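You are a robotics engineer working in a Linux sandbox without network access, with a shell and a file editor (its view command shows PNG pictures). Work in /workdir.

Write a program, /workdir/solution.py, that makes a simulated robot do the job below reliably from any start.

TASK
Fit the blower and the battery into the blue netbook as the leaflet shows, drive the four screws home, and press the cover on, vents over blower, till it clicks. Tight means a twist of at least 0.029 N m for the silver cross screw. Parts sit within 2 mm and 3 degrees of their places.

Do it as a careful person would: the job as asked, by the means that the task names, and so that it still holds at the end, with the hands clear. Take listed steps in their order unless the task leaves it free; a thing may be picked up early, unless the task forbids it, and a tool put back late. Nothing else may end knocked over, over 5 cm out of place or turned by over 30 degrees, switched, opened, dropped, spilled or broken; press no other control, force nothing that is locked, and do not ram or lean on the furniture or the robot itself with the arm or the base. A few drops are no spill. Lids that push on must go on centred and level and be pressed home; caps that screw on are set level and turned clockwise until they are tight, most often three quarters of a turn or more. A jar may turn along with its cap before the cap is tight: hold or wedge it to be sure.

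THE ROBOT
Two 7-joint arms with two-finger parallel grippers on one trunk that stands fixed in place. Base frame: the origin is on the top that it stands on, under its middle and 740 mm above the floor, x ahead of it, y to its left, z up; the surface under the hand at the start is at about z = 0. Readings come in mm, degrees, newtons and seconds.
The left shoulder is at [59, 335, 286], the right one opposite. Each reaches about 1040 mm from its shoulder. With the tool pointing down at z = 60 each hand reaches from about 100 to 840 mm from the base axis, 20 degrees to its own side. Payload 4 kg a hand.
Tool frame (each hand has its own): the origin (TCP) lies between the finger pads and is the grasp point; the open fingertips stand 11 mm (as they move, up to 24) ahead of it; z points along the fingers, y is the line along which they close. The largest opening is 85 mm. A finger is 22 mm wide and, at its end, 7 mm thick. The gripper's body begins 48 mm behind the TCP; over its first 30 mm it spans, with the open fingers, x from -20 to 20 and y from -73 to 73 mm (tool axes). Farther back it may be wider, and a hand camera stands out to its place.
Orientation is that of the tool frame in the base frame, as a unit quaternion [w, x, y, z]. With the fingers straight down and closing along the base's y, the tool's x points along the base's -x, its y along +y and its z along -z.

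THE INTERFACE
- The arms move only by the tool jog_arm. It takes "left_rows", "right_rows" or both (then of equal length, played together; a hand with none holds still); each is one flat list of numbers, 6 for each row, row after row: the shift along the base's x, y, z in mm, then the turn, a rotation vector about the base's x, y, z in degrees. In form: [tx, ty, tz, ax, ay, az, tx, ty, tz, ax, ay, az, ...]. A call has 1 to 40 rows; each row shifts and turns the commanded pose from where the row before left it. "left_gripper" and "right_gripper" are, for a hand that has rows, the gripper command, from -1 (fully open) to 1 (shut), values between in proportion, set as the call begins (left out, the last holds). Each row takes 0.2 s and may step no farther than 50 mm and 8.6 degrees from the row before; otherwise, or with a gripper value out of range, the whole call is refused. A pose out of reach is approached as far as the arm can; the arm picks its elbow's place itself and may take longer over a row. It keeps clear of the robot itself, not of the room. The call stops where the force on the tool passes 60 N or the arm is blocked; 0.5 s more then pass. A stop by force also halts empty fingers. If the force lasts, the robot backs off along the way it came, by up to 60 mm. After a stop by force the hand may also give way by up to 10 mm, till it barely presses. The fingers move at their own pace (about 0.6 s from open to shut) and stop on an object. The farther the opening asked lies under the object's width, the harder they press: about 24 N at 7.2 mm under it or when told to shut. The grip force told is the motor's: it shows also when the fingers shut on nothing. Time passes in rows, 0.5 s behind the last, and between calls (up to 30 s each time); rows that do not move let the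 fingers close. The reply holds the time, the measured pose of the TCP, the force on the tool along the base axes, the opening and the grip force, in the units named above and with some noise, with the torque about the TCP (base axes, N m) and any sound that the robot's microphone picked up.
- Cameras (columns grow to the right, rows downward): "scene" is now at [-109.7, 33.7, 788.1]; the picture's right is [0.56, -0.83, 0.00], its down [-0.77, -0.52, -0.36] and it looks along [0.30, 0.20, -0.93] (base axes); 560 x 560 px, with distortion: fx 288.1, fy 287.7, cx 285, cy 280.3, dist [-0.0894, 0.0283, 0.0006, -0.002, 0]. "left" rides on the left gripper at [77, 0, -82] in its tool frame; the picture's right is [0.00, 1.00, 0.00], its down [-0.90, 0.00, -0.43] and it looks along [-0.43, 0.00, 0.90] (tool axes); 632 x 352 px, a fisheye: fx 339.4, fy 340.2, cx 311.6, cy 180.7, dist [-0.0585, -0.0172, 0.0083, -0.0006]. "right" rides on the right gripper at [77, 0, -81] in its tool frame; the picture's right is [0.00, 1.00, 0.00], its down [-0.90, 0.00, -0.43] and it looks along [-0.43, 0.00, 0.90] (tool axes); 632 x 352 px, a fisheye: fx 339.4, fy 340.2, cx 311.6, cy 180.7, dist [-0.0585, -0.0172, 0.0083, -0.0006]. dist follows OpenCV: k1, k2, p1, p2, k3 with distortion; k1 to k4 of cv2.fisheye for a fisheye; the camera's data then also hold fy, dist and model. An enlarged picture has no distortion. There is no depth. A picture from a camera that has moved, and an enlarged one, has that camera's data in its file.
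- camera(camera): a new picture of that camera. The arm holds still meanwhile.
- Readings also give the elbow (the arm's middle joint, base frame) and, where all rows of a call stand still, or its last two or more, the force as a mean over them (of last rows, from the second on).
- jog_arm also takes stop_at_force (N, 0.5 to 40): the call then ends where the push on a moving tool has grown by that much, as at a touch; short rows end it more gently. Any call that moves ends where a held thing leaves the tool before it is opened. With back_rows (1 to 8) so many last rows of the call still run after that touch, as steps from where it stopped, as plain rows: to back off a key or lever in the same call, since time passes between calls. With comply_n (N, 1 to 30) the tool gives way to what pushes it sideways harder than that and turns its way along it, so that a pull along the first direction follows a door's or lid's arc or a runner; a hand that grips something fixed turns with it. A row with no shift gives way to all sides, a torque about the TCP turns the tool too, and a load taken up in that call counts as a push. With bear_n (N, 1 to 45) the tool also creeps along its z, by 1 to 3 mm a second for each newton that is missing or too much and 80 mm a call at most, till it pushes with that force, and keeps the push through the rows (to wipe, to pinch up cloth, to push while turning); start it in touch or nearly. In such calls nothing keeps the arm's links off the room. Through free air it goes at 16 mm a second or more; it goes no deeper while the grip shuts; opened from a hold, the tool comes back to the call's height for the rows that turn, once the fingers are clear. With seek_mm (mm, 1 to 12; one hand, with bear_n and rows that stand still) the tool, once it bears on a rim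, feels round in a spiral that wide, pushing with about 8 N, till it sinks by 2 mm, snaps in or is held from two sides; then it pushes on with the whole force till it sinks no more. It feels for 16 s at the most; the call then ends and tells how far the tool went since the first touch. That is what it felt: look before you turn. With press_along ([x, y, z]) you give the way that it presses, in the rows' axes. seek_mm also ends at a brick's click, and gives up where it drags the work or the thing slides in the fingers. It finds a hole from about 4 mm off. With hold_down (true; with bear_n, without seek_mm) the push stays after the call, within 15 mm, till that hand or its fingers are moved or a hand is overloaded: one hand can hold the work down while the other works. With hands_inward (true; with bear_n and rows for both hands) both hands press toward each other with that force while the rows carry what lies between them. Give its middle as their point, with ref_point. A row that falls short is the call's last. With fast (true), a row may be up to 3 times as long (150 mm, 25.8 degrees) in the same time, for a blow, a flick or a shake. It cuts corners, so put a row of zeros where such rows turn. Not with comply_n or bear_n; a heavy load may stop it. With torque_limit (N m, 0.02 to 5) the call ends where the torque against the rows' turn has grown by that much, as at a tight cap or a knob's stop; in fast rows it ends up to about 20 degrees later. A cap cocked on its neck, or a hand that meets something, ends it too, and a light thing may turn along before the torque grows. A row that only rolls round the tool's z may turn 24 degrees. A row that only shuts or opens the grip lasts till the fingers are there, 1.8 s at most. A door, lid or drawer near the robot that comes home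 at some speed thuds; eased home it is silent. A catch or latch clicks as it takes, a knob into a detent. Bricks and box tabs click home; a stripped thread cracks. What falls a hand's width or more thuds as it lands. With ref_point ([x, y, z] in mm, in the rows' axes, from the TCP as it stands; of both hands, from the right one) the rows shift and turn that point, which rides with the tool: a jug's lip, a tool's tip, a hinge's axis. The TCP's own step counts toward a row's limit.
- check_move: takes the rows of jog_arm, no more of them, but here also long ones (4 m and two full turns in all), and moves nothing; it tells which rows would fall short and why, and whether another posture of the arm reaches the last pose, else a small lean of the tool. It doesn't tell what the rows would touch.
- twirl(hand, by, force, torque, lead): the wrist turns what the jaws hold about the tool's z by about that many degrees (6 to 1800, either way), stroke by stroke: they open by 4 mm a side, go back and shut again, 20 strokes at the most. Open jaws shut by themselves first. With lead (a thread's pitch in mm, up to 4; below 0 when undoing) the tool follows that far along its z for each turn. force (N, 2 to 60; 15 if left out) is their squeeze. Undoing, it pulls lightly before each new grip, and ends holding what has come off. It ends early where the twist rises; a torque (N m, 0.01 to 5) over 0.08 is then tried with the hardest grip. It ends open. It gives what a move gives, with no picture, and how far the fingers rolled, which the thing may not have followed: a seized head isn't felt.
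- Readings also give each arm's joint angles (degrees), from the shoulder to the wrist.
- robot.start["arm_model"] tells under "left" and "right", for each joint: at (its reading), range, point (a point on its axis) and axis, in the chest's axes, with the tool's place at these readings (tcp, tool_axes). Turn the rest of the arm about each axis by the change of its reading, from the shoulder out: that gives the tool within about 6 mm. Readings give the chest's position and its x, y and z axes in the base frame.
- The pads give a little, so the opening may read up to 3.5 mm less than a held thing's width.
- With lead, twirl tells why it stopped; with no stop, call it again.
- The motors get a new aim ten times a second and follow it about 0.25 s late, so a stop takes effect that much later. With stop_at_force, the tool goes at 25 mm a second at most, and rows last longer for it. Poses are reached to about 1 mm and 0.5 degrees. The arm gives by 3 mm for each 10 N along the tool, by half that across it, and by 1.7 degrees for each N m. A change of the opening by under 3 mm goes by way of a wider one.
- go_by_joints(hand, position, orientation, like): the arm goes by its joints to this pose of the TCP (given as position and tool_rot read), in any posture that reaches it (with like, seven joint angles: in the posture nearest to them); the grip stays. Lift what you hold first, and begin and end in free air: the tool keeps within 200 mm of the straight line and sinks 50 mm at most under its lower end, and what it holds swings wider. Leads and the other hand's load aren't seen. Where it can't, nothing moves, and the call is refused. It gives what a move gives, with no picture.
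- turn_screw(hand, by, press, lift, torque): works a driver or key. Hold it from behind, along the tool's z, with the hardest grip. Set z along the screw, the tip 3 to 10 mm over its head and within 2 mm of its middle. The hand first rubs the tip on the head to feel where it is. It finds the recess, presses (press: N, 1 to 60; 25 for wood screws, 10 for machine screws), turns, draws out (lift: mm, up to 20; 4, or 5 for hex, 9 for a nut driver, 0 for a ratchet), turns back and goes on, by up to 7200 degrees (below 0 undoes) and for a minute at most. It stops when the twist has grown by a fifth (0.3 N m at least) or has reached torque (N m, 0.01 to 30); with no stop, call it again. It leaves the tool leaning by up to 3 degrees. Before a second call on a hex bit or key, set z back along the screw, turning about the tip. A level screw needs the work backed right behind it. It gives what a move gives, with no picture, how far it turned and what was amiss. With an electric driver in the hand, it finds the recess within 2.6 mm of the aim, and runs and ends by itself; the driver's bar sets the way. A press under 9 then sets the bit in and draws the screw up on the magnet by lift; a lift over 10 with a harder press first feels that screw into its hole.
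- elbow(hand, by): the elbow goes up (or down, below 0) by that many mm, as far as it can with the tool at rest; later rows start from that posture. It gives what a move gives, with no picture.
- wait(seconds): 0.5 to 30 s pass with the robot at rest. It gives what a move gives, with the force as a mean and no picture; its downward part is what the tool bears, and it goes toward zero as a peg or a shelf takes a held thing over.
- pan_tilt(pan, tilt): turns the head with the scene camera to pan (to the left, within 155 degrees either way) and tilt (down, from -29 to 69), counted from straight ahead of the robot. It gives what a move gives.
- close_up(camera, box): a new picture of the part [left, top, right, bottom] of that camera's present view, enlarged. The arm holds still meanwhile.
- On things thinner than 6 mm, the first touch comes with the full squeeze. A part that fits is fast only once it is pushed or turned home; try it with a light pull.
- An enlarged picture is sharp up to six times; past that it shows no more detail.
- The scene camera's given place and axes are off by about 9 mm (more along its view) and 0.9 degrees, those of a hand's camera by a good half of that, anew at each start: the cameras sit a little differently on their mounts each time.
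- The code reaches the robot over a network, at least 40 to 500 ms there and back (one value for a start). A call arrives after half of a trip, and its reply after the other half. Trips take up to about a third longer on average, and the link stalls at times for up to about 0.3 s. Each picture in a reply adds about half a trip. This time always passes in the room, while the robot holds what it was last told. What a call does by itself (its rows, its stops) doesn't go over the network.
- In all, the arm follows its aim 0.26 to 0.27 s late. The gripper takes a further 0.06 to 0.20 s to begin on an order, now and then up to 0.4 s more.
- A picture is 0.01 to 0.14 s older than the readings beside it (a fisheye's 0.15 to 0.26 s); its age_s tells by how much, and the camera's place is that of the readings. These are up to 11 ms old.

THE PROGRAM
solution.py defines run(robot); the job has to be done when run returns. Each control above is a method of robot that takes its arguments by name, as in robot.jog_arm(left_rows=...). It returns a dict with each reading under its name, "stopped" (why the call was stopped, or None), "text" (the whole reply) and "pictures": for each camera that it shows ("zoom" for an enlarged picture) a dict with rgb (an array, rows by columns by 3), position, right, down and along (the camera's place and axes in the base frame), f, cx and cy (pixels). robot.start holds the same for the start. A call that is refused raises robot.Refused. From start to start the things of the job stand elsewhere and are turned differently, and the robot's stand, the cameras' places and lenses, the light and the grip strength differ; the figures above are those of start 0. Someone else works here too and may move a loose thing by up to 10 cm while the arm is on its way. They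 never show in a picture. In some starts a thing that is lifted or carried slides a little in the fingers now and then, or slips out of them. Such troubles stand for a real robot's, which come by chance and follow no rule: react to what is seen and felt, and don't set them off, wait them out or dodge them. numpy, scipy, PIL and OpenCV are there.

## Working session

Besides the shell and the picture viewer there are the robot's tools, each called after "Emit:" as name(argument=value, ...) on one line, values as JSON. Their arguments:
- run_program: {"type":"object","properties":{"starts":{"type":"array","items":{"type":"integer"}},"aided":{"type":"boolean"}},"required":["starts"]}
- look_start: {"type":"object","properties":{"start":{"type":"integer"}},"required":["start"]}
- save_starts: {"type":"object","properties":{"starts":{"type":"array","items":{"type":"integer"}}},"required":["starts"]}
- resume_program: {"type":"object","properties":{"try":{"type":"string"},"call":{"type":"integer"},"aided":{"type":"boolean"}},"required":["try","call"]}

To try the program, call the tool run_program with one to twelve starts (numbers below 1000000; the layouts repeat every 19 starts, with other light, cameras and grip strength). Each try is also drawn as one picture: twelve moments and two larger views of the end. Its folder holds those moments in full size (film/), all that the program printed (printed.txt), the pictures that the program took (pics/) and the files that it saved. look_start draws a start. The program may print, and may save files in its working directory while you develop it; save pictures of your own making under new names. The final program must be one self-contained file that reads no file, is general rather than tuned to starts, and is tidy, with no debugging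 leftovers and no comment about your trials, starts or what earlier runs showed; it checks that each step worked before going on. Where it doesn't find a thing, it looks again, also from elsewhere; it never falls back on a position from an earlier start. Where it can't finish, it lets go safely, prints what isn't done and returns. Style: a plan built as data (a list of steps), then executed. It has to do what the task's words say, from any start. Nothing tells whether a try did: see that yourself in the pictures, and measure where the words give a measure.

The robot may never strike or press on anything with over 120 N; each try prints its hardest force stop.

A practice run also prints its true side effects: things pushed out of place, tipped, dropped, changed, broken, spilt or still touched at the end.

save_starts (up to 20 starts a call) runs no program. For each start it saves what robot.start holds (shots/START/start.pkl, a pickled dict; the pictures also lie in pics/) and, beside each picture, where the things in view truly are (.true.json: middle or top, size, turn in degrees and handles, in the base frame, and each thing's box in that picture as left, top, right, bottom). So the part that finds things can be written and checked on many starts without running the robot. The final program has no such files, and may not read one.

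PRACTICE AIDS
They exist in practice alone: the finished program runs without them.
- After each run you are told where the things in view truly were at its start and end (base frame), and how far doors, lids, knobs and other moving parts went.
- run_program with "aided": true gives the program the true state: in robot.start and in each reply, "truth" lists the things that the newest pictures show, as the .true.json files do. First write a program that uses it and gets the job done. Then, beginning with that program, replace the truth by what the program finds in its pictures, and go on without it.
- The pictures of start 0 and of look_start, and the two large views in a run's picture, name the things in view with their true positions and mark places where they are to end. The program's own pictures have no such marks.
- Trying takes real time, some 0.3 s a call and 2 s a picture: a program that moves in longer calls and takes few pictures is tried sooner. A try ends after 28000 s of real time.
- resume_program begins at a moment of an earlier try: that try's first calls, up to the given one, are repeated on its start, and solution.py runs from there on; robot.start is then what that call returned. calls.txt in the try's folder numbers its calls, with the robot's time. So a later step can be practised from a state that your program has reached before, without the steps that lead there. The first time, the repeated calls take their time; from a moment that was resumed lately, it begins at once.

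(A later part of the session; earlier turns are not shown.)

View /workdir/runs/034_start0/film.png

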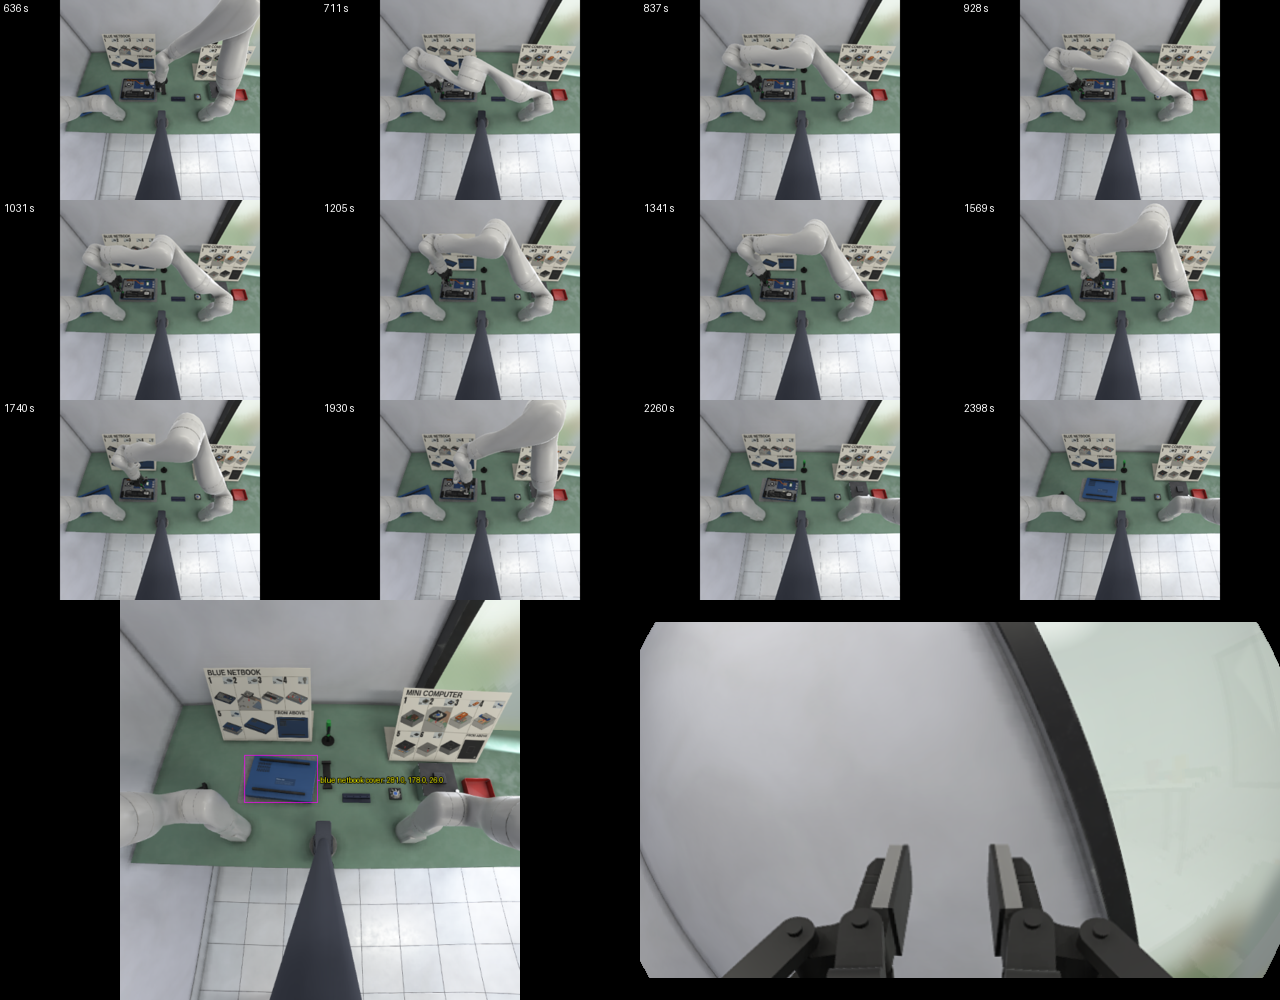

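```bash
cd /workdir && wc -l src/*.py && cat build.sh && cat src/a_*.py src/b_*.py
```

```text
   82 src/a_geometry.py
  148 src/b_models.py
  242 src/c_vision.py
  126 src/d_finding.py
  117 src/e_arms.py
  307 src/f_motion.py
  244 src/g_bench.py
  218 src/h_handling.py
  207 src/i_fitting.py
   21 src/j_plan.py
 1712 total
#!/bin/sh
cd /workdir; cat src/[a-y]_*.py "$@" > solution.py; python3 -m py_compile solution.py
import contextlib
import itertools
from collections import namedtuple

import cv2
import numpy as np
from scipy.optimize import least_squares
from scipy.spatial.transform import Rotation


class Trouble(Exception):
    """Something that a step cannot put right by itself."""


# ---------------------------------------------------------------- frames

def frame(shift=(0, 0, 0), turn=(0, 0, 0)):
    """A 4 x 4 pose from a shift and a rotation vector."""
    pose = np.eye(4)
    pose[:3, :3] = cv2.Rodrigues(np.radians(np.array(turn, float)))[0]
    pose[:3, 3] = shift
    return pose


def flat(x=0.0, y=0.0, z=0.0, yaw=0.0):
    return frame((x, y, z), (0, 0, yaw))


def apply(pose, points):
    return np.asarray(points, float) @ pose[:3, :3].T + pose[:3, 3]


def inverse(pose):
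    return np.linalg.inv(pose)


def turn_of(pose):
    return np.degrees(Rotation.from_matrix(pose[:3, :3]).as_rotvec())


def yaw_of(pose):
    return np.degrees(np.arctan2(pose[1, 0], pose[0, 0]))


def tilt_of(pose):
    return np.degrees(np.arccos(np.clip(pose[2, 2], -1, 1)))


def apart(a, b):
    """The level distance between two poses."""
    return np.hypot(*(a - b)[:2, 3])


def length(vectors):
    return np.linalg.norm(vectors, axis=-1)


def unit(vectors):
    return vectors / np.maximum(length(vectors), 1e-9)[..., None]


def corners(*spans):
    return np.array(list(itertools.product(*spans)), float)


DOWN = frame(turn=(0, 180, 0))
Box = namedtuple("Box", "pose half")


def box(pose, *spans):
    spans = np.array(spans, float)
    return Box(pose @ frame(spans.mean(1)), (spans[:, 1] - spans[:, 0]) / 2)


def box_corners(block):
    return apply(block.pose, corners(*[(-half, half) for half in block.half]))


def box_distance(block, points):
    excess = np.abs(apply(inverse(block.pose), points)) - block.half
    return length(np.maximum(excess, 0)) + np.minimum(excess.max(-1), 0)


# ---------------------------------------------------------------- what the things look like

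def disc(u, v, radius, start=0, end=360):
    angles = np.radians(np.arange(start, end + 1e-6, 15))
    return np.stack([u + radius * np.cos(angles), v + radius * np.sin(angles)], 1)


def rect(u0, u1, v0, v1, radius=0):
    centres = ((u1 - radius, v1 - radius), (u0 + radius, v1 - radius),
               (u0 + radius, v0 + radius), (u1 - radius, v0 + radius))
    return np.vstack([disc(u, v, radius, 90 * i, 90 * i + 90) for i, (u, v) in enumerate(centres)])


def around(u, v, half):
    return rect(u - half, u + half, v - half, v + half)


# How a part stands out from what lies round it, as weights on red, green and blue.
LIGHTER, BLUER, GREENER = np.array([[.58, .58, .58], [-.75, -.2, .95], [-.5, 1, -.5]])
DARKER, WARMER, ANYHOW = -LIGHTER, -BLUER, np.zeros(3)
MAT, BLUE, BLACK = (95, 120, 100), (40, 75, 130), (45, 45, 47)
GREY, SILVER, WHITE = (125, 125, 130), (155, 155, 162), (205, 205, 205)
COPPER, BRASS, GREEN = (160, 95, 55), (170, 135, 50), (35, 145, 55)

# A part is an outline at the height `top`; a solid one reaches down to `bottom`.
Part = namedtuple("Part", "outline top colour contrast bottom", defaults=(None, None))


class Model:
    """A thing as painted parts (to find it) and as points on their edges (to measure it)."""

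    def __init__(self, parts, level, spacing, round_=False):
        self.parts, self.level, self.round = parts, level, round_
        outlines = np.vstack([part.outline for part in parts])
        self.radius = length(outlines).max()
        self.grain = self.radius / 400
        self.rasters = [self.raster(part.outline) for part in parts]
        rows = []
        for index, part in enumerate(parts):
            if part.contrast is None:
                continue
            ring = np.vstack([part.outline, part.outline[:1]])
            run = np.r_[0, np.cumsum(length(np.diff(ring, axis=0)))]
            count = max(6, int(run[-1] / spacing))
            stations = (np.arange(count) + 0.5) * run[-1] / count
            before, points, after = (np.stack([np.interp(stations + ds, run, ring[:, i]) for i in (0, 1)], 1)
                                     for ds in (-0.4, 0, 0.4))
            for point, (du, dv), straight in zip(points, unit(after - before), length(after - before) > 0.78):
                if straight:
                    bottom = part.top if part.bottom is None else part.bottom
                    rows.append([*point, part.top, dv, -du, 0, bottom, index, *part.contrast])
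        rows = np.array(rows)
        self.points, self.normals, self.bottoms = rows[:, :3], rows[:, 3:6], rows[:, 6]
        self.owners, self.contrasts = rows[:, 7].astype(int), rows[:, 8:]

    def raster(self, outline):
        image = np.zeros((803, 803), np.uint8)
        return cv2.fillPoly(image, [np.round(outline / self.grain + 401).astype(np.int32)], 1) > 0

    def edges(self, eye):
        """The edge points as seen from `eye` (in the thing's axes), and which of them show."""
        points = self.points.copy()
        facing = np.sum(self.normals * (eye - points), 1) > 0
        points[facing, 2] = self.bottoms[facing]
        rays = eye - points
        shown = np.full(len(points), eye[2] > points[:, 2].max())
        outside = points + 0.5 * self.normals
        for index, (part, raster) in enumerate(zip(self.parts, self.rasters)):
            if part.bottom is None:
                continue
            for height in np.linspace(part.bottom, part.top, 3):
                rise = np.maximum(height - points[:, 2], 0)
                crossing = outside + rays * (rise / np.maximum(rays[:, 2], 1))[:, None]
                column, row = np.clip(np.round(crossing[:, :2] / self.grain + 401), 0, 802).astype(int).T
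                shown &= ~(raster[row, column] & (self.owners < index) & (part.top > points[:, 2] + 0.05))
        return points, shown

    def painted(self, yaw, scale):
        """The thing from above, `scale` mm a pixel, and the pixels that belong to it or its edge."""
        half, fine = int(self.radius / scale) + 4, 3
        size = (2 * half + 1) * fine
        image, mask = np.full((size, size, 3), MAT, np.uint8), np.zeros((size, size), np.uint8)
        for part in self.parts:
            outline = part.outline @ flat(yaw=yaw)[:2, :2].T * fine / scale + (size - 1) / 2
            cv2.fillPoly(image, [np.round(outline).astype(np.int32)], part.colour)
            cv2.fillPoly(mask, [np.round(outline).astype(np.int32)], 1)
        image = cv2.resize(image, (2 * half + 1,) * 2, interpolation=cv2.INTER_AREA)
        return image, cv2.dilate(mask[1::fine, 1::fine], np.ones((5, 5), np.uint8))


HOLES = ((-107, -60), (-60, -17), (60, -17), (107, -60))
TABS = [(u, v + 50) for u, v in HOLES]

NETBOOK = Model([
    Part(rect(-139.9, 139.9, -94.9, 94.9, 6), 24, BLUE, BLUER, 4.5),
    Part(rect(-137.8, 137.8, -92.8, 92.8, 4), 23.6, BLACK, WARMER),
    Part(rect(-133, 133, -89, 89), 10, GREY),
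    Part(rect(-40, 133, 4, 88), 12.6, BLUE, BLUER),
    Part(rect(-110, -58, 75, 90), 20, COPPER),
    Part(rect(12, 44, 36, 68), 14.8, SILVER, LIGHTER),
    Part(rect(66, 88, 30, 74), 15, MAT),
    Part(rect(68.9, 85.1, 35.9, 62.1), 15.6, WHITE, LIGHTER),
    Part(rect(19.9, 40.1, 4.9, 11.1), 15.6, WHITE, LIGHTER),
    *[Part(rect(119.9, 135.1, v - 7.1, v + 7.1), 18.1, WHITE, LIGHTER) for v in (18, 42, 66)],
    *[Part(rect(u - 9, u + 9, -88, -29), 18, BLACK) for u in (-125, 125)],
    *[Part(disc(u, v, 4.2), 16.4, BRASS, WARMER) for u, v in HOLES],
], level=16, spacing=5)

BLOWER = Model([
    Part(rect(24, 35.7, -4.1, 6.1), 4.9, BLACK, DARKER, 4.3),
    Part(rect(-35.7, -16, -24.1, -13.9), 4.9, BLACK, DARKER, 4.3),
    Part(disc(30, 1, 2), 4.9, MAT),
    Part(disc(-30, -19, 2), 4.9, MAT),
    Part(np.vstack([disc(0, -3, 24.45, 180, 360), [[24.45, 27.8], [-24.45, 27.8]]]), 8.2, SILVER, ANYHOW, 0.9),
    Part(disc(0, -3, 17.45), 8.3, (70, 70, 72), DARKER),
    Part(disc(0, -3, 6.8), 9, WHITE, LIGHTER),
], level=8, spacing=2)

BATTERY = Model([
    *[Part(around(u, v, 7), 8, BLACK, DARKER, 7.2) for u, v in TABS],
    *[Part(disc(u, v, 2.25), 7.8, MAT, LIGHTER) for u, v in TABS],
    Part(rect(20.5, 39.5, 26, 34), 7, WHITE),
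    Part(rect(-99.8, 99.8, -25.85, 25.85), 9, BLACK, DARKER, -0.5),
    Part(rect(58, 94.4, -3.35, 18.7), 9.7, WHITE, LIGHTER),
], level=10, spacing=3)

STRIPS = (73.7, -66.1)
COVER = Model([
    Part(rect(-139.9, 139.9, -94.9, 94.9, 8), 5.4, BLUE, BLUER, 3),
    *[Part(rect(u - 1.35, u + 1.35, v - 6.45, v + 6.45), 6.5, BLACK, DARKER)
      for u in np.linspace(-110.8, -58.8, 11) for v in (24, 40, 56)],
    Part(rect(-22, 60, -33, -4), 6, (45, 70, 110)),
    *[Part(rect(-109.7, 109.7, v - 4.9, v + 4.9, 2), 12.6, BLACK, WARMER, 7) for v in STRIPS],
], level=6, spacing=5)

DRIVER = Model([
    Part(disc(0, 0, 8.5), 39.7, GREEN, GREENER),
    Part(disc(0, 0, 8.6), 52, GREEN, None, 40.5),
    Part(disc(0, 0, 8.6), 127, GREEN, None, 52),
], level=128, spacing=0.7, round_=True)

FOOT = Model([
    Part(disc(0, 0, 29.9), 5.2, BLACK, DARKER, 0.4),
    Part(disc(0, 0, 11), 39, BLACK, None, 5.2),
], level=4, spacing=3, round_=True)

SCREW = Model([Part(disc(0, 0, 3.05), 12, SILVER, ANYHOW)], level=12, spacing=0.5, round_=True)
```

```bash
cd /workdir && cat src/f_*.py
```

```text
# ---------------------------------------------------------------- cameras and hands

class Slipped(Trouble):
    """The held thing has left the fingers."""


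class Link:
    """The robot with its newest readings."""

    def __init__(self, robot):
        self.robot, self.now, self.heard = robot, robot.start, ""

    def call(self, control, **arguments):
        plain = {name: value.ravel().tolist() if isinstance(value, (np.ndarray, np.generic)) and np.ndim(value)
                 else value for name, value in arguments.items()}
        try:
            reply = getattr(self.robot, control)(**plain)
        except self.robot.Refused as refusal:
            raise Trouble(f"{control} was refused: {refusal}") from None
        if "left_position" in reply:
            self.now = reply
        self.heard += " ".join(line for line in reply["text"].splitlines() if "heard" in line)
        return reply


class Camera:
    """Takes enlarged pictures of chosen places and marks where the robot hides the view."""

    def __init__(self, link, name, hands):
        self.link, self.name, self.hands = link, name, hands
        self.lens, self.mount = link.robot.start["pictures"][name], np.zeros(6)
        self.carrier, self.aim = None, np.eye(4)

    def look(self, point, radius):
        """A picture of everything within `radius` of the point, or None if the camera doesn't face it."""
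        lens, (rows, columns) = self.lens, self.lens["rgb"].shape[:2]
        x, y, z = apply(inverse(self.carrier @ frame(self.mount[:3], self.mount[3:]) @ self.aim), point)
        bearing, width = np.arctan2(np.hypot(x, y), z), np.arctan2(radius, length(np.array([x, y, z])))
        angles = np.clip([bearing, bearing + width, bearing - width], -1.2, 1.2)
        spread = angles if lens["model"] == "fisheye" else np.tan(np.clip(angles, -1, 1))
        spread = lens["f"] * spread * (1 + lens["dist"][0] * spread ** 2 + lens["dist"][1] * spread ** 4)
        column, row = np.array([lens["cx"], lens["cy"]]) + spread[0] * unit(np.array([x, y]))
        wide = max((spread[1] - spread[2]) / 2, columns / 12)
        if not (-wide / 2 < column < columns + wide / 2 and -wide / 2 < row < rows + wide / 2):
            return None
        wide = min(wide, columns / 2 - 2)
        column, row = np.clip(column, wide, columns - 1 - wide), np.clip(row, 10, rows - 11)
        high = min(wide, row, rows - 1 - row)
        reply = self.link.call("close_up", camera=self.name,
                               box=np.round([column - wide, row - high, column + wide, row + high]).astype(int))
        view = View(reply["pictures"]["zoom"], self.carrier, self.mount)
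        self.mark_robot(view)
        return view

    def mark_robot(self, view):
        directions = unit(corners(*[(-1, 0, 1)] * 3)) * 1.12
        for block in TRUNK[:5]:
            view.hide(box_corners(block))
        for low, high in itertools.pairwise(np.linspace(-1, 1, 9) * TRUNK[5].half[2]):
            view.hide(apply(TRUNK[5].pose, corners((-22, 22), (-22, 22), (low, high))))
        for hand in self.hands.values():
            for centre, radius in zip(*hand.body(with_hand=hand.side != self.name)):
                view.hide(centre + (radius + 4) * directions)
            if hand.side == self.name:
                for block in hand_outline(hand.opening):
                    view.hide(apply(hand.pose, block))


class Head(Camera):
    def face(self, pan, tilt):
        self.link.call("pan_tilt", pan=pan, tilt=tilt)
        picture = self.link.call("camera", camera="scene")["pictures"]["scene"]
        self.carrier = frame(picture["position"])
        self.carrier[:3, :3] = axes_of(picture)


Stance = namedtuple("Stance", "pose posture score")
SWIVELS = (0, -25, 25, -50, 50)
UNFIT, NO_LOAD = -1000.0, np.zeros((0, 4))
DETOURS = np.array([[15, 0, 0, 0, 0, 0, 0], [0, 10, 0, -20, 0, 10, 0], [0, 0, 20, 0, 0, 0, 0], [0, 0, 0, 0, 0, 0, 50]])


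class Hand(Camera):
    """An arm, its gripper and its camera. `room` maps names to the boxes that it must keep clear of."""

    def __init__(self, link, side, hands, room):
        super().__init__(link, side, hands)
        self.side, self.room, self.calibrated = side, room, False
        self.linkage = Linkage(link.now["arm_model"][side], np.array(link.now["chest position"]))
        self.eye = frame(apply(inverse(self.pose), self.lens["position"]))
        self.aim[:3, :3] = self.pose[:3, :3].T @ axes_of(self.lens)
        self.load, self.still = NO_LOAD, False

    def reading(self, name):
        return np.array(self.link.now[f"{self.side}_{name}"], float)

    @property
    def pose(self):
        pose = frame(self.reading("position"))
        pose[:3, :3] = Rotation.from_quat(np.roll(self.reading("tool_rot"), -1)).as_matrix()
        return pose

    @property
    def posture(self):
        return self.reading("joint angles")

    @property
    def opening(self):
        return float(self.reading("opening"))

    def look(self, point, radius):
        if not self.still:
            self.link.call("wait", seconds=0.5)
        self.carrier, self.still = self.pose @ self.eye, True
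        return super().look(point, radius)

    def body(self, with_hand=True, parked=False):
        (centres,), radii = self.linkage.balls([*PARKED, 0] if parked else self.posture, hand_balls(self.opening))
        post, post_radii = self.linkage.post()
        count = len(radii) if with_hand else 10
        return np.vstack([post, centres[:count]]), np.r_[post_radii, radii[:count]]

    # -- planning

    def clearance(self, postures, opening, load=NO_LOAD, touching=(), alone=False):
        """The least gap to anything in each posture.

        The fingers' ends and the load may meet `touching`. If `alone`, the other arm counts as parked.
        """
        own = hand_balls(opening)
        centres, radii = self.linkage.balls(postures, np.vstack([own, load]))
        rest = np.r_[:10, 10 + FINGER_BALLS:10 + len(own)]
        gaps = [ball_gaps(centres[:, 7:], radii[7:], *self.linkage.post()),
                ball_gaps(centres[:, 10:], radii[10:], centres[:, None, :3], radii[:3])]
        gaps += [ball_gaps(centres, radii, *hand.body(parked=alone)) - 15
                 for hand in self.hands.values() if hand is not self]
        for name, blocks in self.room.items():
            tested = rest if name in touching else slice(None)
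            gaps += [(box_distance(block, centres[:, tested]) - radii[tested]).min(1) for block in blocks]
        return np.min(gaps, 0)

    def stances(self, poses, opening, load=NO_LOAD, touching=(), rise=0.0, stroke=0, near=None):
        """For each pose, the best posture and how good it is, there and `rise` higher.

        The tool must be able to roll on by `stroke`; the elbow swings to either side in such strokes.
        """
        poses = np.reshape(poses, (-1, 4, 4))
        best = [Stance(pose, None, UNFIT) for pose in poses]
        trials = [(lift, 0, 0) for lift in {0.0, rise}]
        trials += [(0, roll, swing) for roll, swing in zip(np.linspace(0, stroke, 7), (40, -40, 40, -40, 40, -40, 0)) if stroke]
        for swivel in SWIVELS[:1] if stroke else SWIVELS:
            postures, spare = self.linkage.solve(poses, swivel)
            alive = np.flatnonzero([room > 2 and stance.score < 30 for room, stance in zip(spare, best)])
            gap = np.full(len(poses), 25.0)
            for lift, roll, swing in trials:
                if len(alive):
                    tried, room = self.linkage.solve(flat(z=lift) @ poses[alive] @ flat(yaw=roll), swivel + swing)
                    if not swing:
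                        wrapped = np.abs(postures[alive, 6] + roll * self.linkage.signs[6] - tried[:, 6]) > 120
                        spare[alive] = np.minimum(spare[alive], room - 99 * wrapped)
                    gap[alive] = np.minimum(gap[alive], self.clearance(tried, opening, load, touching, True))
                    alive = alive[(spare[alive] > 2) & (gap[alive] > -3)]
            way = np.abs(postures - (self.posture if near is None else near)).max(1)
            scores = gap + 2 * np.minimum(gap - 6, 0) + np.minimum(spare, 12) - 0.08 * abs(swivel) - 0.02 * way
            for i in alive:
                if scores[i] > best[i].score:
                    best[i] = Stance(poses[i], postures[i], scores[i])
        return best

    def stance(self, poses, opening, costs=0.0, **demands):
        """The best of these poses after their costs."""
        options = self.stances(poses, opening, **demands)
        scores = np.array([option.score for option in options]) - costs
        return options[scores.argmax()]._replace(score=scores.max())

    def route(self, goal):
        """Postures that lead to `goal` clear of everything, as low as that can be done."""
        start, rng = self.posture, np.random.default_rng(0)
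        ends = self.linkage.forward([start, goal])[2][:, :3, 3]
        end_gaps = self.clearance([start, goal], self.opening, self.load)

        def margin(path):
            """By how much the path keeps the gap that is wanted: 20 mm, less near an end that has less."""
            steps = np.vstack([np.linspace(a, b, int(np.abs(b - a).max() / 1.5) + 2) for a, b in itertools.pairwise(path)])
            ways = length(self.linkage.forward(steps)[2][:, None, :3, 3] - ends)
            wanted = np.minimum((end_gaps - 2 + 0.15 * ways).min(1), 20)
            gaps = self.clearance(steps, self.opening, self.load)
            return (gaps - wanted).min(), (gaps - np.minimum(wanted, 4)).min()

        paths = [[start, self.linkage.raised(start, height), self.linkage.raised(goal, height), goal]
                 for height in ends[:, 2].min() + (0, 25, 50, 85, 130, 180, 250, 350, 450)]
        detours = ([*path[:2], (path[1] + path[2]) / 2 + rng.normal(size=4) @ DETOURS, *path[2:]]
                   for path in paths[1:7] * 25)
        best, most = None, -np.inf
        for path in filter(self.linkage.allows, itertools.chain(paths, detours)):
            spare, safety = margin(path)
            if spare >= 0:
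                return path
            if spare > most and safety > -4:
                best, most = path, spare
        if best is None:
            raise Trouble(f"the {self.side} arm has no free way")
        return best

    # -- moving

    def command(self, control, **arguments):
        self.still = False
        reply = self.link.call(control, **arguments)
        if len(self.load) and ("left the tool" in reply["text"] or self.opening < 2.5):
            self.load = NO_LOAD
            raise Slipped("the held thing slipped out of the fingers")
        return reply

    def hop(self, pose, posture):
        quaternion = np.roll(Rotation.from_matrix(pose[:3, :3]).as_quat(), 1)
        reply = self.command("go_by_joints", hand=self.side, position=pose[:3, 3], orientation=quaternion,
                             like=np.array(posture, float))
        if reply["stopped"] and length(self.pose[:3, 3] - pose[:3, 3]) > 3:
            raise Trouble(f"the {self.side} arm was stopped: {reply['stopped']}")

    def follow(self, path):
        for a, b in itertools.pairwise(path):
            if np.abs(b - a).max() > 0.01:
                for posture in np.linspace(a, b, int(np.abs(b - a)[:6].max() / 45) + 2)[1:]:
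                    yield posture

    def travel(self, stance):
        *between, last = [*self.follow(self.route(stance.posture))] or [stance.posture]
        for posture in between:
            self.hop(self.linkage.forward(posture)[2][0], posture)
        self.hop(stance.pose, last)

    def nudge(self, pose):
        """A short and straight move that leaves the elbow where it is."""
        (posture,), _ = self.linkage.solve(pose, self.posture[2])
        self.hop(pose, posture)

    def approach(self, stance, rise):
        """Go to the place `rise` above the stance."""
        above = flat(z=rise) @ stance.pose
        self.travel(Stance(above, self.linkage.solve(above, stance.posture[2])[0][0], stance.score))

    def settle(self, pose, within=0.6):
        """Move to a pose close by, and aim off by a part of what is missed till it is reached."""
        aim = pose
        for tries in range(3):
            miss = (pose - self.pose)[:3, 3]
            if length(miss * (1, 1, 0.6)) < within and length(turn_of(inverse(pose) @ self.pose)) < within:
                return
            aim = flat(*np.clip(miss, -1, 1) / 2) @ aim if tries else pose
            self.nudge(aim)

    def jog(self, rows, **options):
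        return self.command("jog_arm", **{self.side + "_rows": np.array(rows, float)}, **options)

    def roll(self, angle, pose, first=(), **options):
        """After the `first` rows, turn the tool about the z axis of `pose`, which rides with it."""
        count = int(np.ceil(abs(angle) / 8.5))
        return self.jog([*first] + [[0, 0, 0, *(angle / count * pose[:3, 2])]] * count,
                        ref_point=(pose - self.pose)[:3, 3], **options)

    def lift(self, height):
        self.nudge(flat(z=height) @ self.pose)

    def touch(self, depth, force, step=1.0):
        """Go down by `depth` at most, till something is met. True if it was."""
        count = min(40, int(np.ceil(depth / step)))
        return bool(self.jog([[0, 0, -depth / count, 0, 0, 0]] * count, stop_at_force=force)["stopped"])

    def fingers(self, opening):
        if opening > 0:
            self.load = NO_LOAD
        self.jog([0] * 6, **{self.side + "_gripper": float(np.clip(1 - opening / 42.6, -1, 1))})

    def face(self, point, distance, slant=0, yaws=range(0, 360, 15), roll=None):
        """Bring the camera `distance` from the point, `slant` degrees from straight above it, with a free view.

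        `roll` is an angle wished for the last joint.
        """
        poses, costs = [], []
        for farther, ahead, off, yaw in itertools.product((0, 50, 120), (10, 25), (0, -10, 12, 25), yaws):
            pose = flat(*point, yaw) @ DOWN @ frame(turn=(0, -slant - off, 0)) @ flat(z=-distance - farther)
            poses.append(pose @ frame(turn=(0, ahead, 0)) @ inverse(self.eye))
            costs.append(0.1 * farther + 0.8 * abs(off))
        poses, costs = np.array(poses), np.array(costs)
        rays = np.linspace(point, (poses @ self.eye)[:, :3, 3], 16)[2:]
        blocks = [block for blocks in self.room.values() for block in blocks if box_distance(block, point) > 4]
        blocked = np.min([box_distance(block, rays) for block in blocks], (0, 1)) < 5
        costs += 25 * blocked
        if roll is not None:
            costs += 0.25 * np.abs(self.linkage.solve(poses, 0)[0][:, 6] - roll)
        for most in (5, 15, np.inf):
            tried = np.flatnonzero(costs <= costs.min() + most)
            stance = self.stance(poses[tried], self.opening, costs[tried], load=self.load)
            if stance.score > 28 - costs.min() - most:
                break
        if stance.posture is None:
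            raise Trouble(f"the {self.side} hand can't get a view of {np.round(point[:2])}")
        self.travel(stance)

    def park(self):
        posture = np.r_[PARKED, self.posture[6]]
        if np.abs(posture - self.posture).max() > 12:
            self.travel(Stance(self.linkage.forward(posture)[2][0], posture, 0))
```

```bash
cd /workdir && cat src/g_*.py
```

```text
# ---------------------------------------------------------------- the things of the job

def hold(point, yaw, lean, width, by_corner=False):
    """The tool's pose in a thing's axes: fingertips no lower than `point`, leaning about the closing line."""
    along = np.clip(lean, -9.5, 9.5) * by_corner
    lift = (11 - abs(along)) * np.sin(np.radians(abs(lean)))
    return flat(*point, yaw) @ DOWN @ frame((0, 0, -lift), (0, lean, 0)) @ frame((along, 0, -fingertips(width)))


def leans(step, most):
    return sorted(range(-most, most + 1, step), key=abs)


class Thing:
    """A thing on the table. `bodies` are the spans of boxes that fill it, `base` is its usual height.

    It is gripped across `width`. Each of its `holds` is a cost and tool poses that come to the same.
    """

    def __init__(self, name, model, bodies, base=0.0, width=0.0, holds=(), rise=30.0):
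        self.name, self.model, self.bodies, self.base = name, model, bodies, base
        self.width, self.holds, self.rise = width, holds, rise
        self.pose, self.seat = None, None

    @property
    def middle(self):
        return apply(self.pose, (0, 0, self.model.level))

    def blocks(self, pose):
        return [box(pose, *spans) for spans in self.bodies]

    def balls(self, pose):
        """Balls that fill the thing at this pose."""
        balls = []
        for block in self.blocks(pose):
            radius = block.half.min()
            stations = [np.linspace(radius - half, half - radius, int((half - radius) / 11) + 2 - (half == radius))
                        for half in block.half]
            balls += [(*centre, radius) for centre in apply(block.pose, corners(*stations))]
        return np.array(balls)


def things_of_the_job():
    ways = range(0, 360, 15)
    return [
        Thing("netbook", NETBOOK, [((-141, 141), (-96, 96), (0, 27))]),
        Thing("blower", BLOWER, [((-36, 36), (-28, 28), (0, 9))], 0, 49,
              [(0.4 * abs(lean), [hold((0, 17.5, 2.5), yaw, lean, 49)]) for lean in leans(8, 16) for yaw in (90, 270)]),
        Thing("battery", BATTERY, [((-114, 114), (-26, 40), (0, 10))], 12, 52,
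              [(0.4 * abs(lean), [hold((0, 0, 1), yaw, lean, 52)]) for lean in leans(10, 20) for yaw in (0, 180)]),
        Thing("cover", COVER, [((-140, 140), (-95, 95), (0, 14))], 16, 10,
              [(0.4 * abs(lean), [hold((0, v, 6.8), yaw, lean, 10)])
               for lean in leans(10, 20) for v in STRIPS for yaw in (0, 180)]),
        Thing("foot", FOOT, [((-30, 30), (-30, 30), (0, 6)), ((-11, 11), (-11, 11), (0, 39))]),
        Thing("screwdriver", DRIVER, [((-8, 8), (-8, 8), (34, 128)), ((-3, 3), (-3, 3), (0, 34))], 6, 21.5,
              [(0, [hold((0, 0, 81.6), yaw, 0, 21) for yaw in ways])], rise=58)]


def new_screw(number):
    return Thing(f"screw {number}", SCREW, [((-3.5, 3.5), (-3.5, 3.5), (0, 12))], 0, 7,
                 [(0.4 * abs(lean), [hold((0, 0, 6), yaw, lean, 7, True) for yaw in range(0, 360, 15)])
                  for lean in leans(10, 30)], rise=25)


WORK_LOW, WORK_HIGH = (-60, -620), (540, 950)


class Bench:
    """The robot at its table, and what it knows of the things there."""

    def __init__(self, robot):
        self.link, self.hands = Link(robot), {}
        self.room = {"table": [box(flat(), (-2000, 2000), (-2000, 2000), (-100, 0))], "trunk": TRUNK}
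        for side in ("right", "left"):
            self.hands[side] = Hand(self.link, side, self.hands, self.room)
        self.head = Head(self.link, "scene", self.hands)
        self.things = {thing.name: thing for thing in things_of_the_job()}
        self.netbook, self.blower, self.battery, self.cover, self.foot, self.driver = self.things.values()
        self.screws, self.numbers = [], itertools.count(1)
        self.overview, self.hand = [], None
        self.driver_stowed, self.driver_yaw = True, 0.0

    def note(self, thing, pose, seat=None):
        """Remember where a thing is. `seat` is its pose in the netbook, once it is fitted there."""
        if thing is self.netbook:
            pose = flat(*pose[:2, 3], 0, yaw_of(pose))
        thing.pose, thing.seat = pose, seat
        self.room[thing.name] = thing.blocks(pose)
        if thing is self.foot and self.driver_stowed:
            self.note(self.driver, flat(*pose[:2, 3], self.driver.base, self.driver_yaw))
        if thing is self.netbook:
            for part in self.things.values():
                if part.seat is not None:
                    self.note(part, pose @ part.seat, part.seat)

    def note_screw(self, pose):
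        """The loose screw at this pose, be it known or new."""
        screw = next((screw for screw in self.screws if apart(screw.pose, pose) < 7), None)
        if screw is None:
            screw = new_screw(next(self.numbers))
            self.screws.append(screw)
        self.note(screw, pose)
        return screw

    def forget(self, screw):
        self.screws.remove(screw)
        self.room.pop(screw.name, None)

    def park(self):
        """Both arms out of the way. One may have to wait for the other."""
        for hand in self.hands.values():
            with contextlib.suppress(Trouble):
                hand.park()
        for hand in self.hands.values():
            hand.park()

    def use(self, hand):
        """Let this hand work, with the other one parked."""
        for other in self.hands.values():
            if other is not hand:
                other.park()
        self.hand = hand
        if not hand.calibrated:
            self.calibrate(hand)
        return hand

    # -- seeing the whole table

    def survey(self):
        """Pictures of the whole table: from the head, and from each hand where its arm hides the table."""
        self.park()
        self.head.face(0, 69)
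        views = [self.head.look((330, y, 0), 400) for y in (0, -620, 620)]
        self.overview = balanced(views + [self.head.look((x, y, 0), 150) for y in range(-560, 841, 280) for x in (85, 365)])
        if "walls" not in self.room:
            self.room.update(surroundings(self.overview, []))
        left_wall = box_corners(self.room["walls"][1])[:, 1].min()
        for side, y in (("left", np.clip(left_wall - 330, 300, 620)), ("right", -460)):
            hand = self.hands[side]
            hand.face((170, y, 0), 450, yaws=(-15, 0, 15, 165, 180, 195))
            self.overview += balanced(hand.look((130, y + dy, 0), radius) for dy, radius in ((0, 330), (-150, 160), (130, 160)))
            hand.park()

    def find_things(self):
        """Find the loose things and all obstacles in the survey's pictures."""
        for thing in (self.blower, self.battery, self.cover, self.foot):
            if thing.seat is None:
                fit = search(thing.model, self.overview, WORK_LOW, WORK_HIGH, thing.base)
                if fit:
                    self.note(thing, flat(*fit.pose[:2, 3], thing.base, yaw_of(fit.pose)))
        known = [block for thing in self.things.values() for block in self.room.get(thing.name, ())]
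        known.append(box(self.netbook.pose, (-165, 165), (-115, 115), (0, 3)))
        self.room.update(surroundings(self.overview, known))
        for screw in list(self.screws):
            self.forget(screw)
        for spot in specks(self.overview, WORK_LOW, WORK_HIGH, known + self.room["clutter"]):
            self.note_screw(flat(*spot))

    def calibrate(self, hand):
        """Learn how the hand's camera sits on its mount, from views of the netbook with the wrist rolled."""
        for _ in range(3):
            views, way = [], -1 if hand.posture[6] < 0 else 1
            for distance, slant, roll in ((200, 20, 120), (290, 0, 40), (190, 25, -40), (230, -15, -120)):
                hand.face(self.netbook.middle, distance, slant, roll=way * roll)
                if not views:
                    self.spot(self.netbook, [hand.look(self.netbook.middle, 290)], 130)
                views.append(hand.look(self.netbook.middle, 190))
            fit = measure(NETBOOK, views, self.netbook.pose, 9, (10, 10, 1, 0, 0, 5), mount=hand.mount)
            if fit.score > 0.7:
                hand.calibrated = True
                return self.note(self.netbook, fit.pose)
            hand.mount[:] = 0
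        raise Trouble(f"the {hand.side} camera's pictures of the netbook don't agree")

    def calibrate_head(self):
        """Correct the head camera so that it sees the netbook where a hand has measured it."""
        views = [view for view in self.overview if view.mount is self.head.mount]
        seen = search(NETBOOK, views, self.netbook.middle[:2] - 40, self.netbook.middle[:2] + 40, 0)
        if seen:
            self.head.mount[:3] += (self.netbook.pose - seen.pose)[:3, 3] @ self.head.carrier[:3, :3]
            measure(NETBOOK, views, self.netbook.pose, 6, np.zeros(6), mount=self.head.mount)

    def look_round(self):
        for hand in self.hands.values():
            with contextlib.suppress(Trouble):
                hand.lift(70)
        self.survey()
        fit = search(NETBOOK, self.overview, WORK_LOW, WORK_HIGH, 0)
        if fit is None:
            raise Trouble("the netbook is not in sight")
        self.note(self.netbook, fit.pose)
        self.use(self.hands["right"])
        self.calibrate_head()
        self.find_things()

    # -- seeing one thing

    def spot(self, thing, views, margin):
        """Note the thing's pose if the views show it within `margin` of where it was."""
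        middle = thing.pose[:2, 3]
        fit = search(thing.model, views, middle - margin, middle + margin, thing.pose[2, 3])
        if fit:
            self.note(thing, fit.pose, thing.seat)
        return bool(fit)

    def view_of(self, thing, margin):
        """A picture from above of the thing and of `margin` round it."""
        radius = thing.model.radius + margin
        least, slant = (260, 20) if thing is self.foot else (170, 0)
        self.hand.face(thing.middle, np.clip(2 * radius - 50, least, 430), slant)
        return self.hand.look(thing.middle, radius)

    def locate(self, thing):
        """Measure the thing from close by, looking farther afield if need be. Gives the picture."""
        for last_try in (False, False, False, True):
            if thing.pose is not None:
                before, view = thing.pose, self.view_of(thing, 25)
                if self.spot(thing, [view], 25):
                    if apart(before, thing.pose) < 20:
                        return view
                    continue
                if self.spot(thing, [self.view_of(thing, 130)], 130):
                    continue
            if not last_try:
                self.survey()
                self.find_things()
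        raise Trouble(f"the {thing.name} is not in sight")

    def locate_screw(self, screw):
        """Measure a screw that stands where one was noted. If there is none, note others that show nearby."""
        for _ in range(2):
            view = self.view_of(screw, 18)
            seen = [head.pose for head in screw_heads([view], screw.middle, 16, screw.pose[2, 3], 3) if is_screw(head)]
            if seen:
                return self.note(screw, min(seen, key=lambda pose: apart(pose, screw.pose))) or view
        view, middle = self.view_of(screw, 130), screw.middle[:2]
        self.forget(screw)
        known = [block for name in (*self.things, "clutter") for block in self.room.get(name, ())]
        for spot in specks([view], middle - 130, middle + 130, known):
            if length(spot - middle) > 12:
                self.note_screw(flat(*spot))
        return None
```

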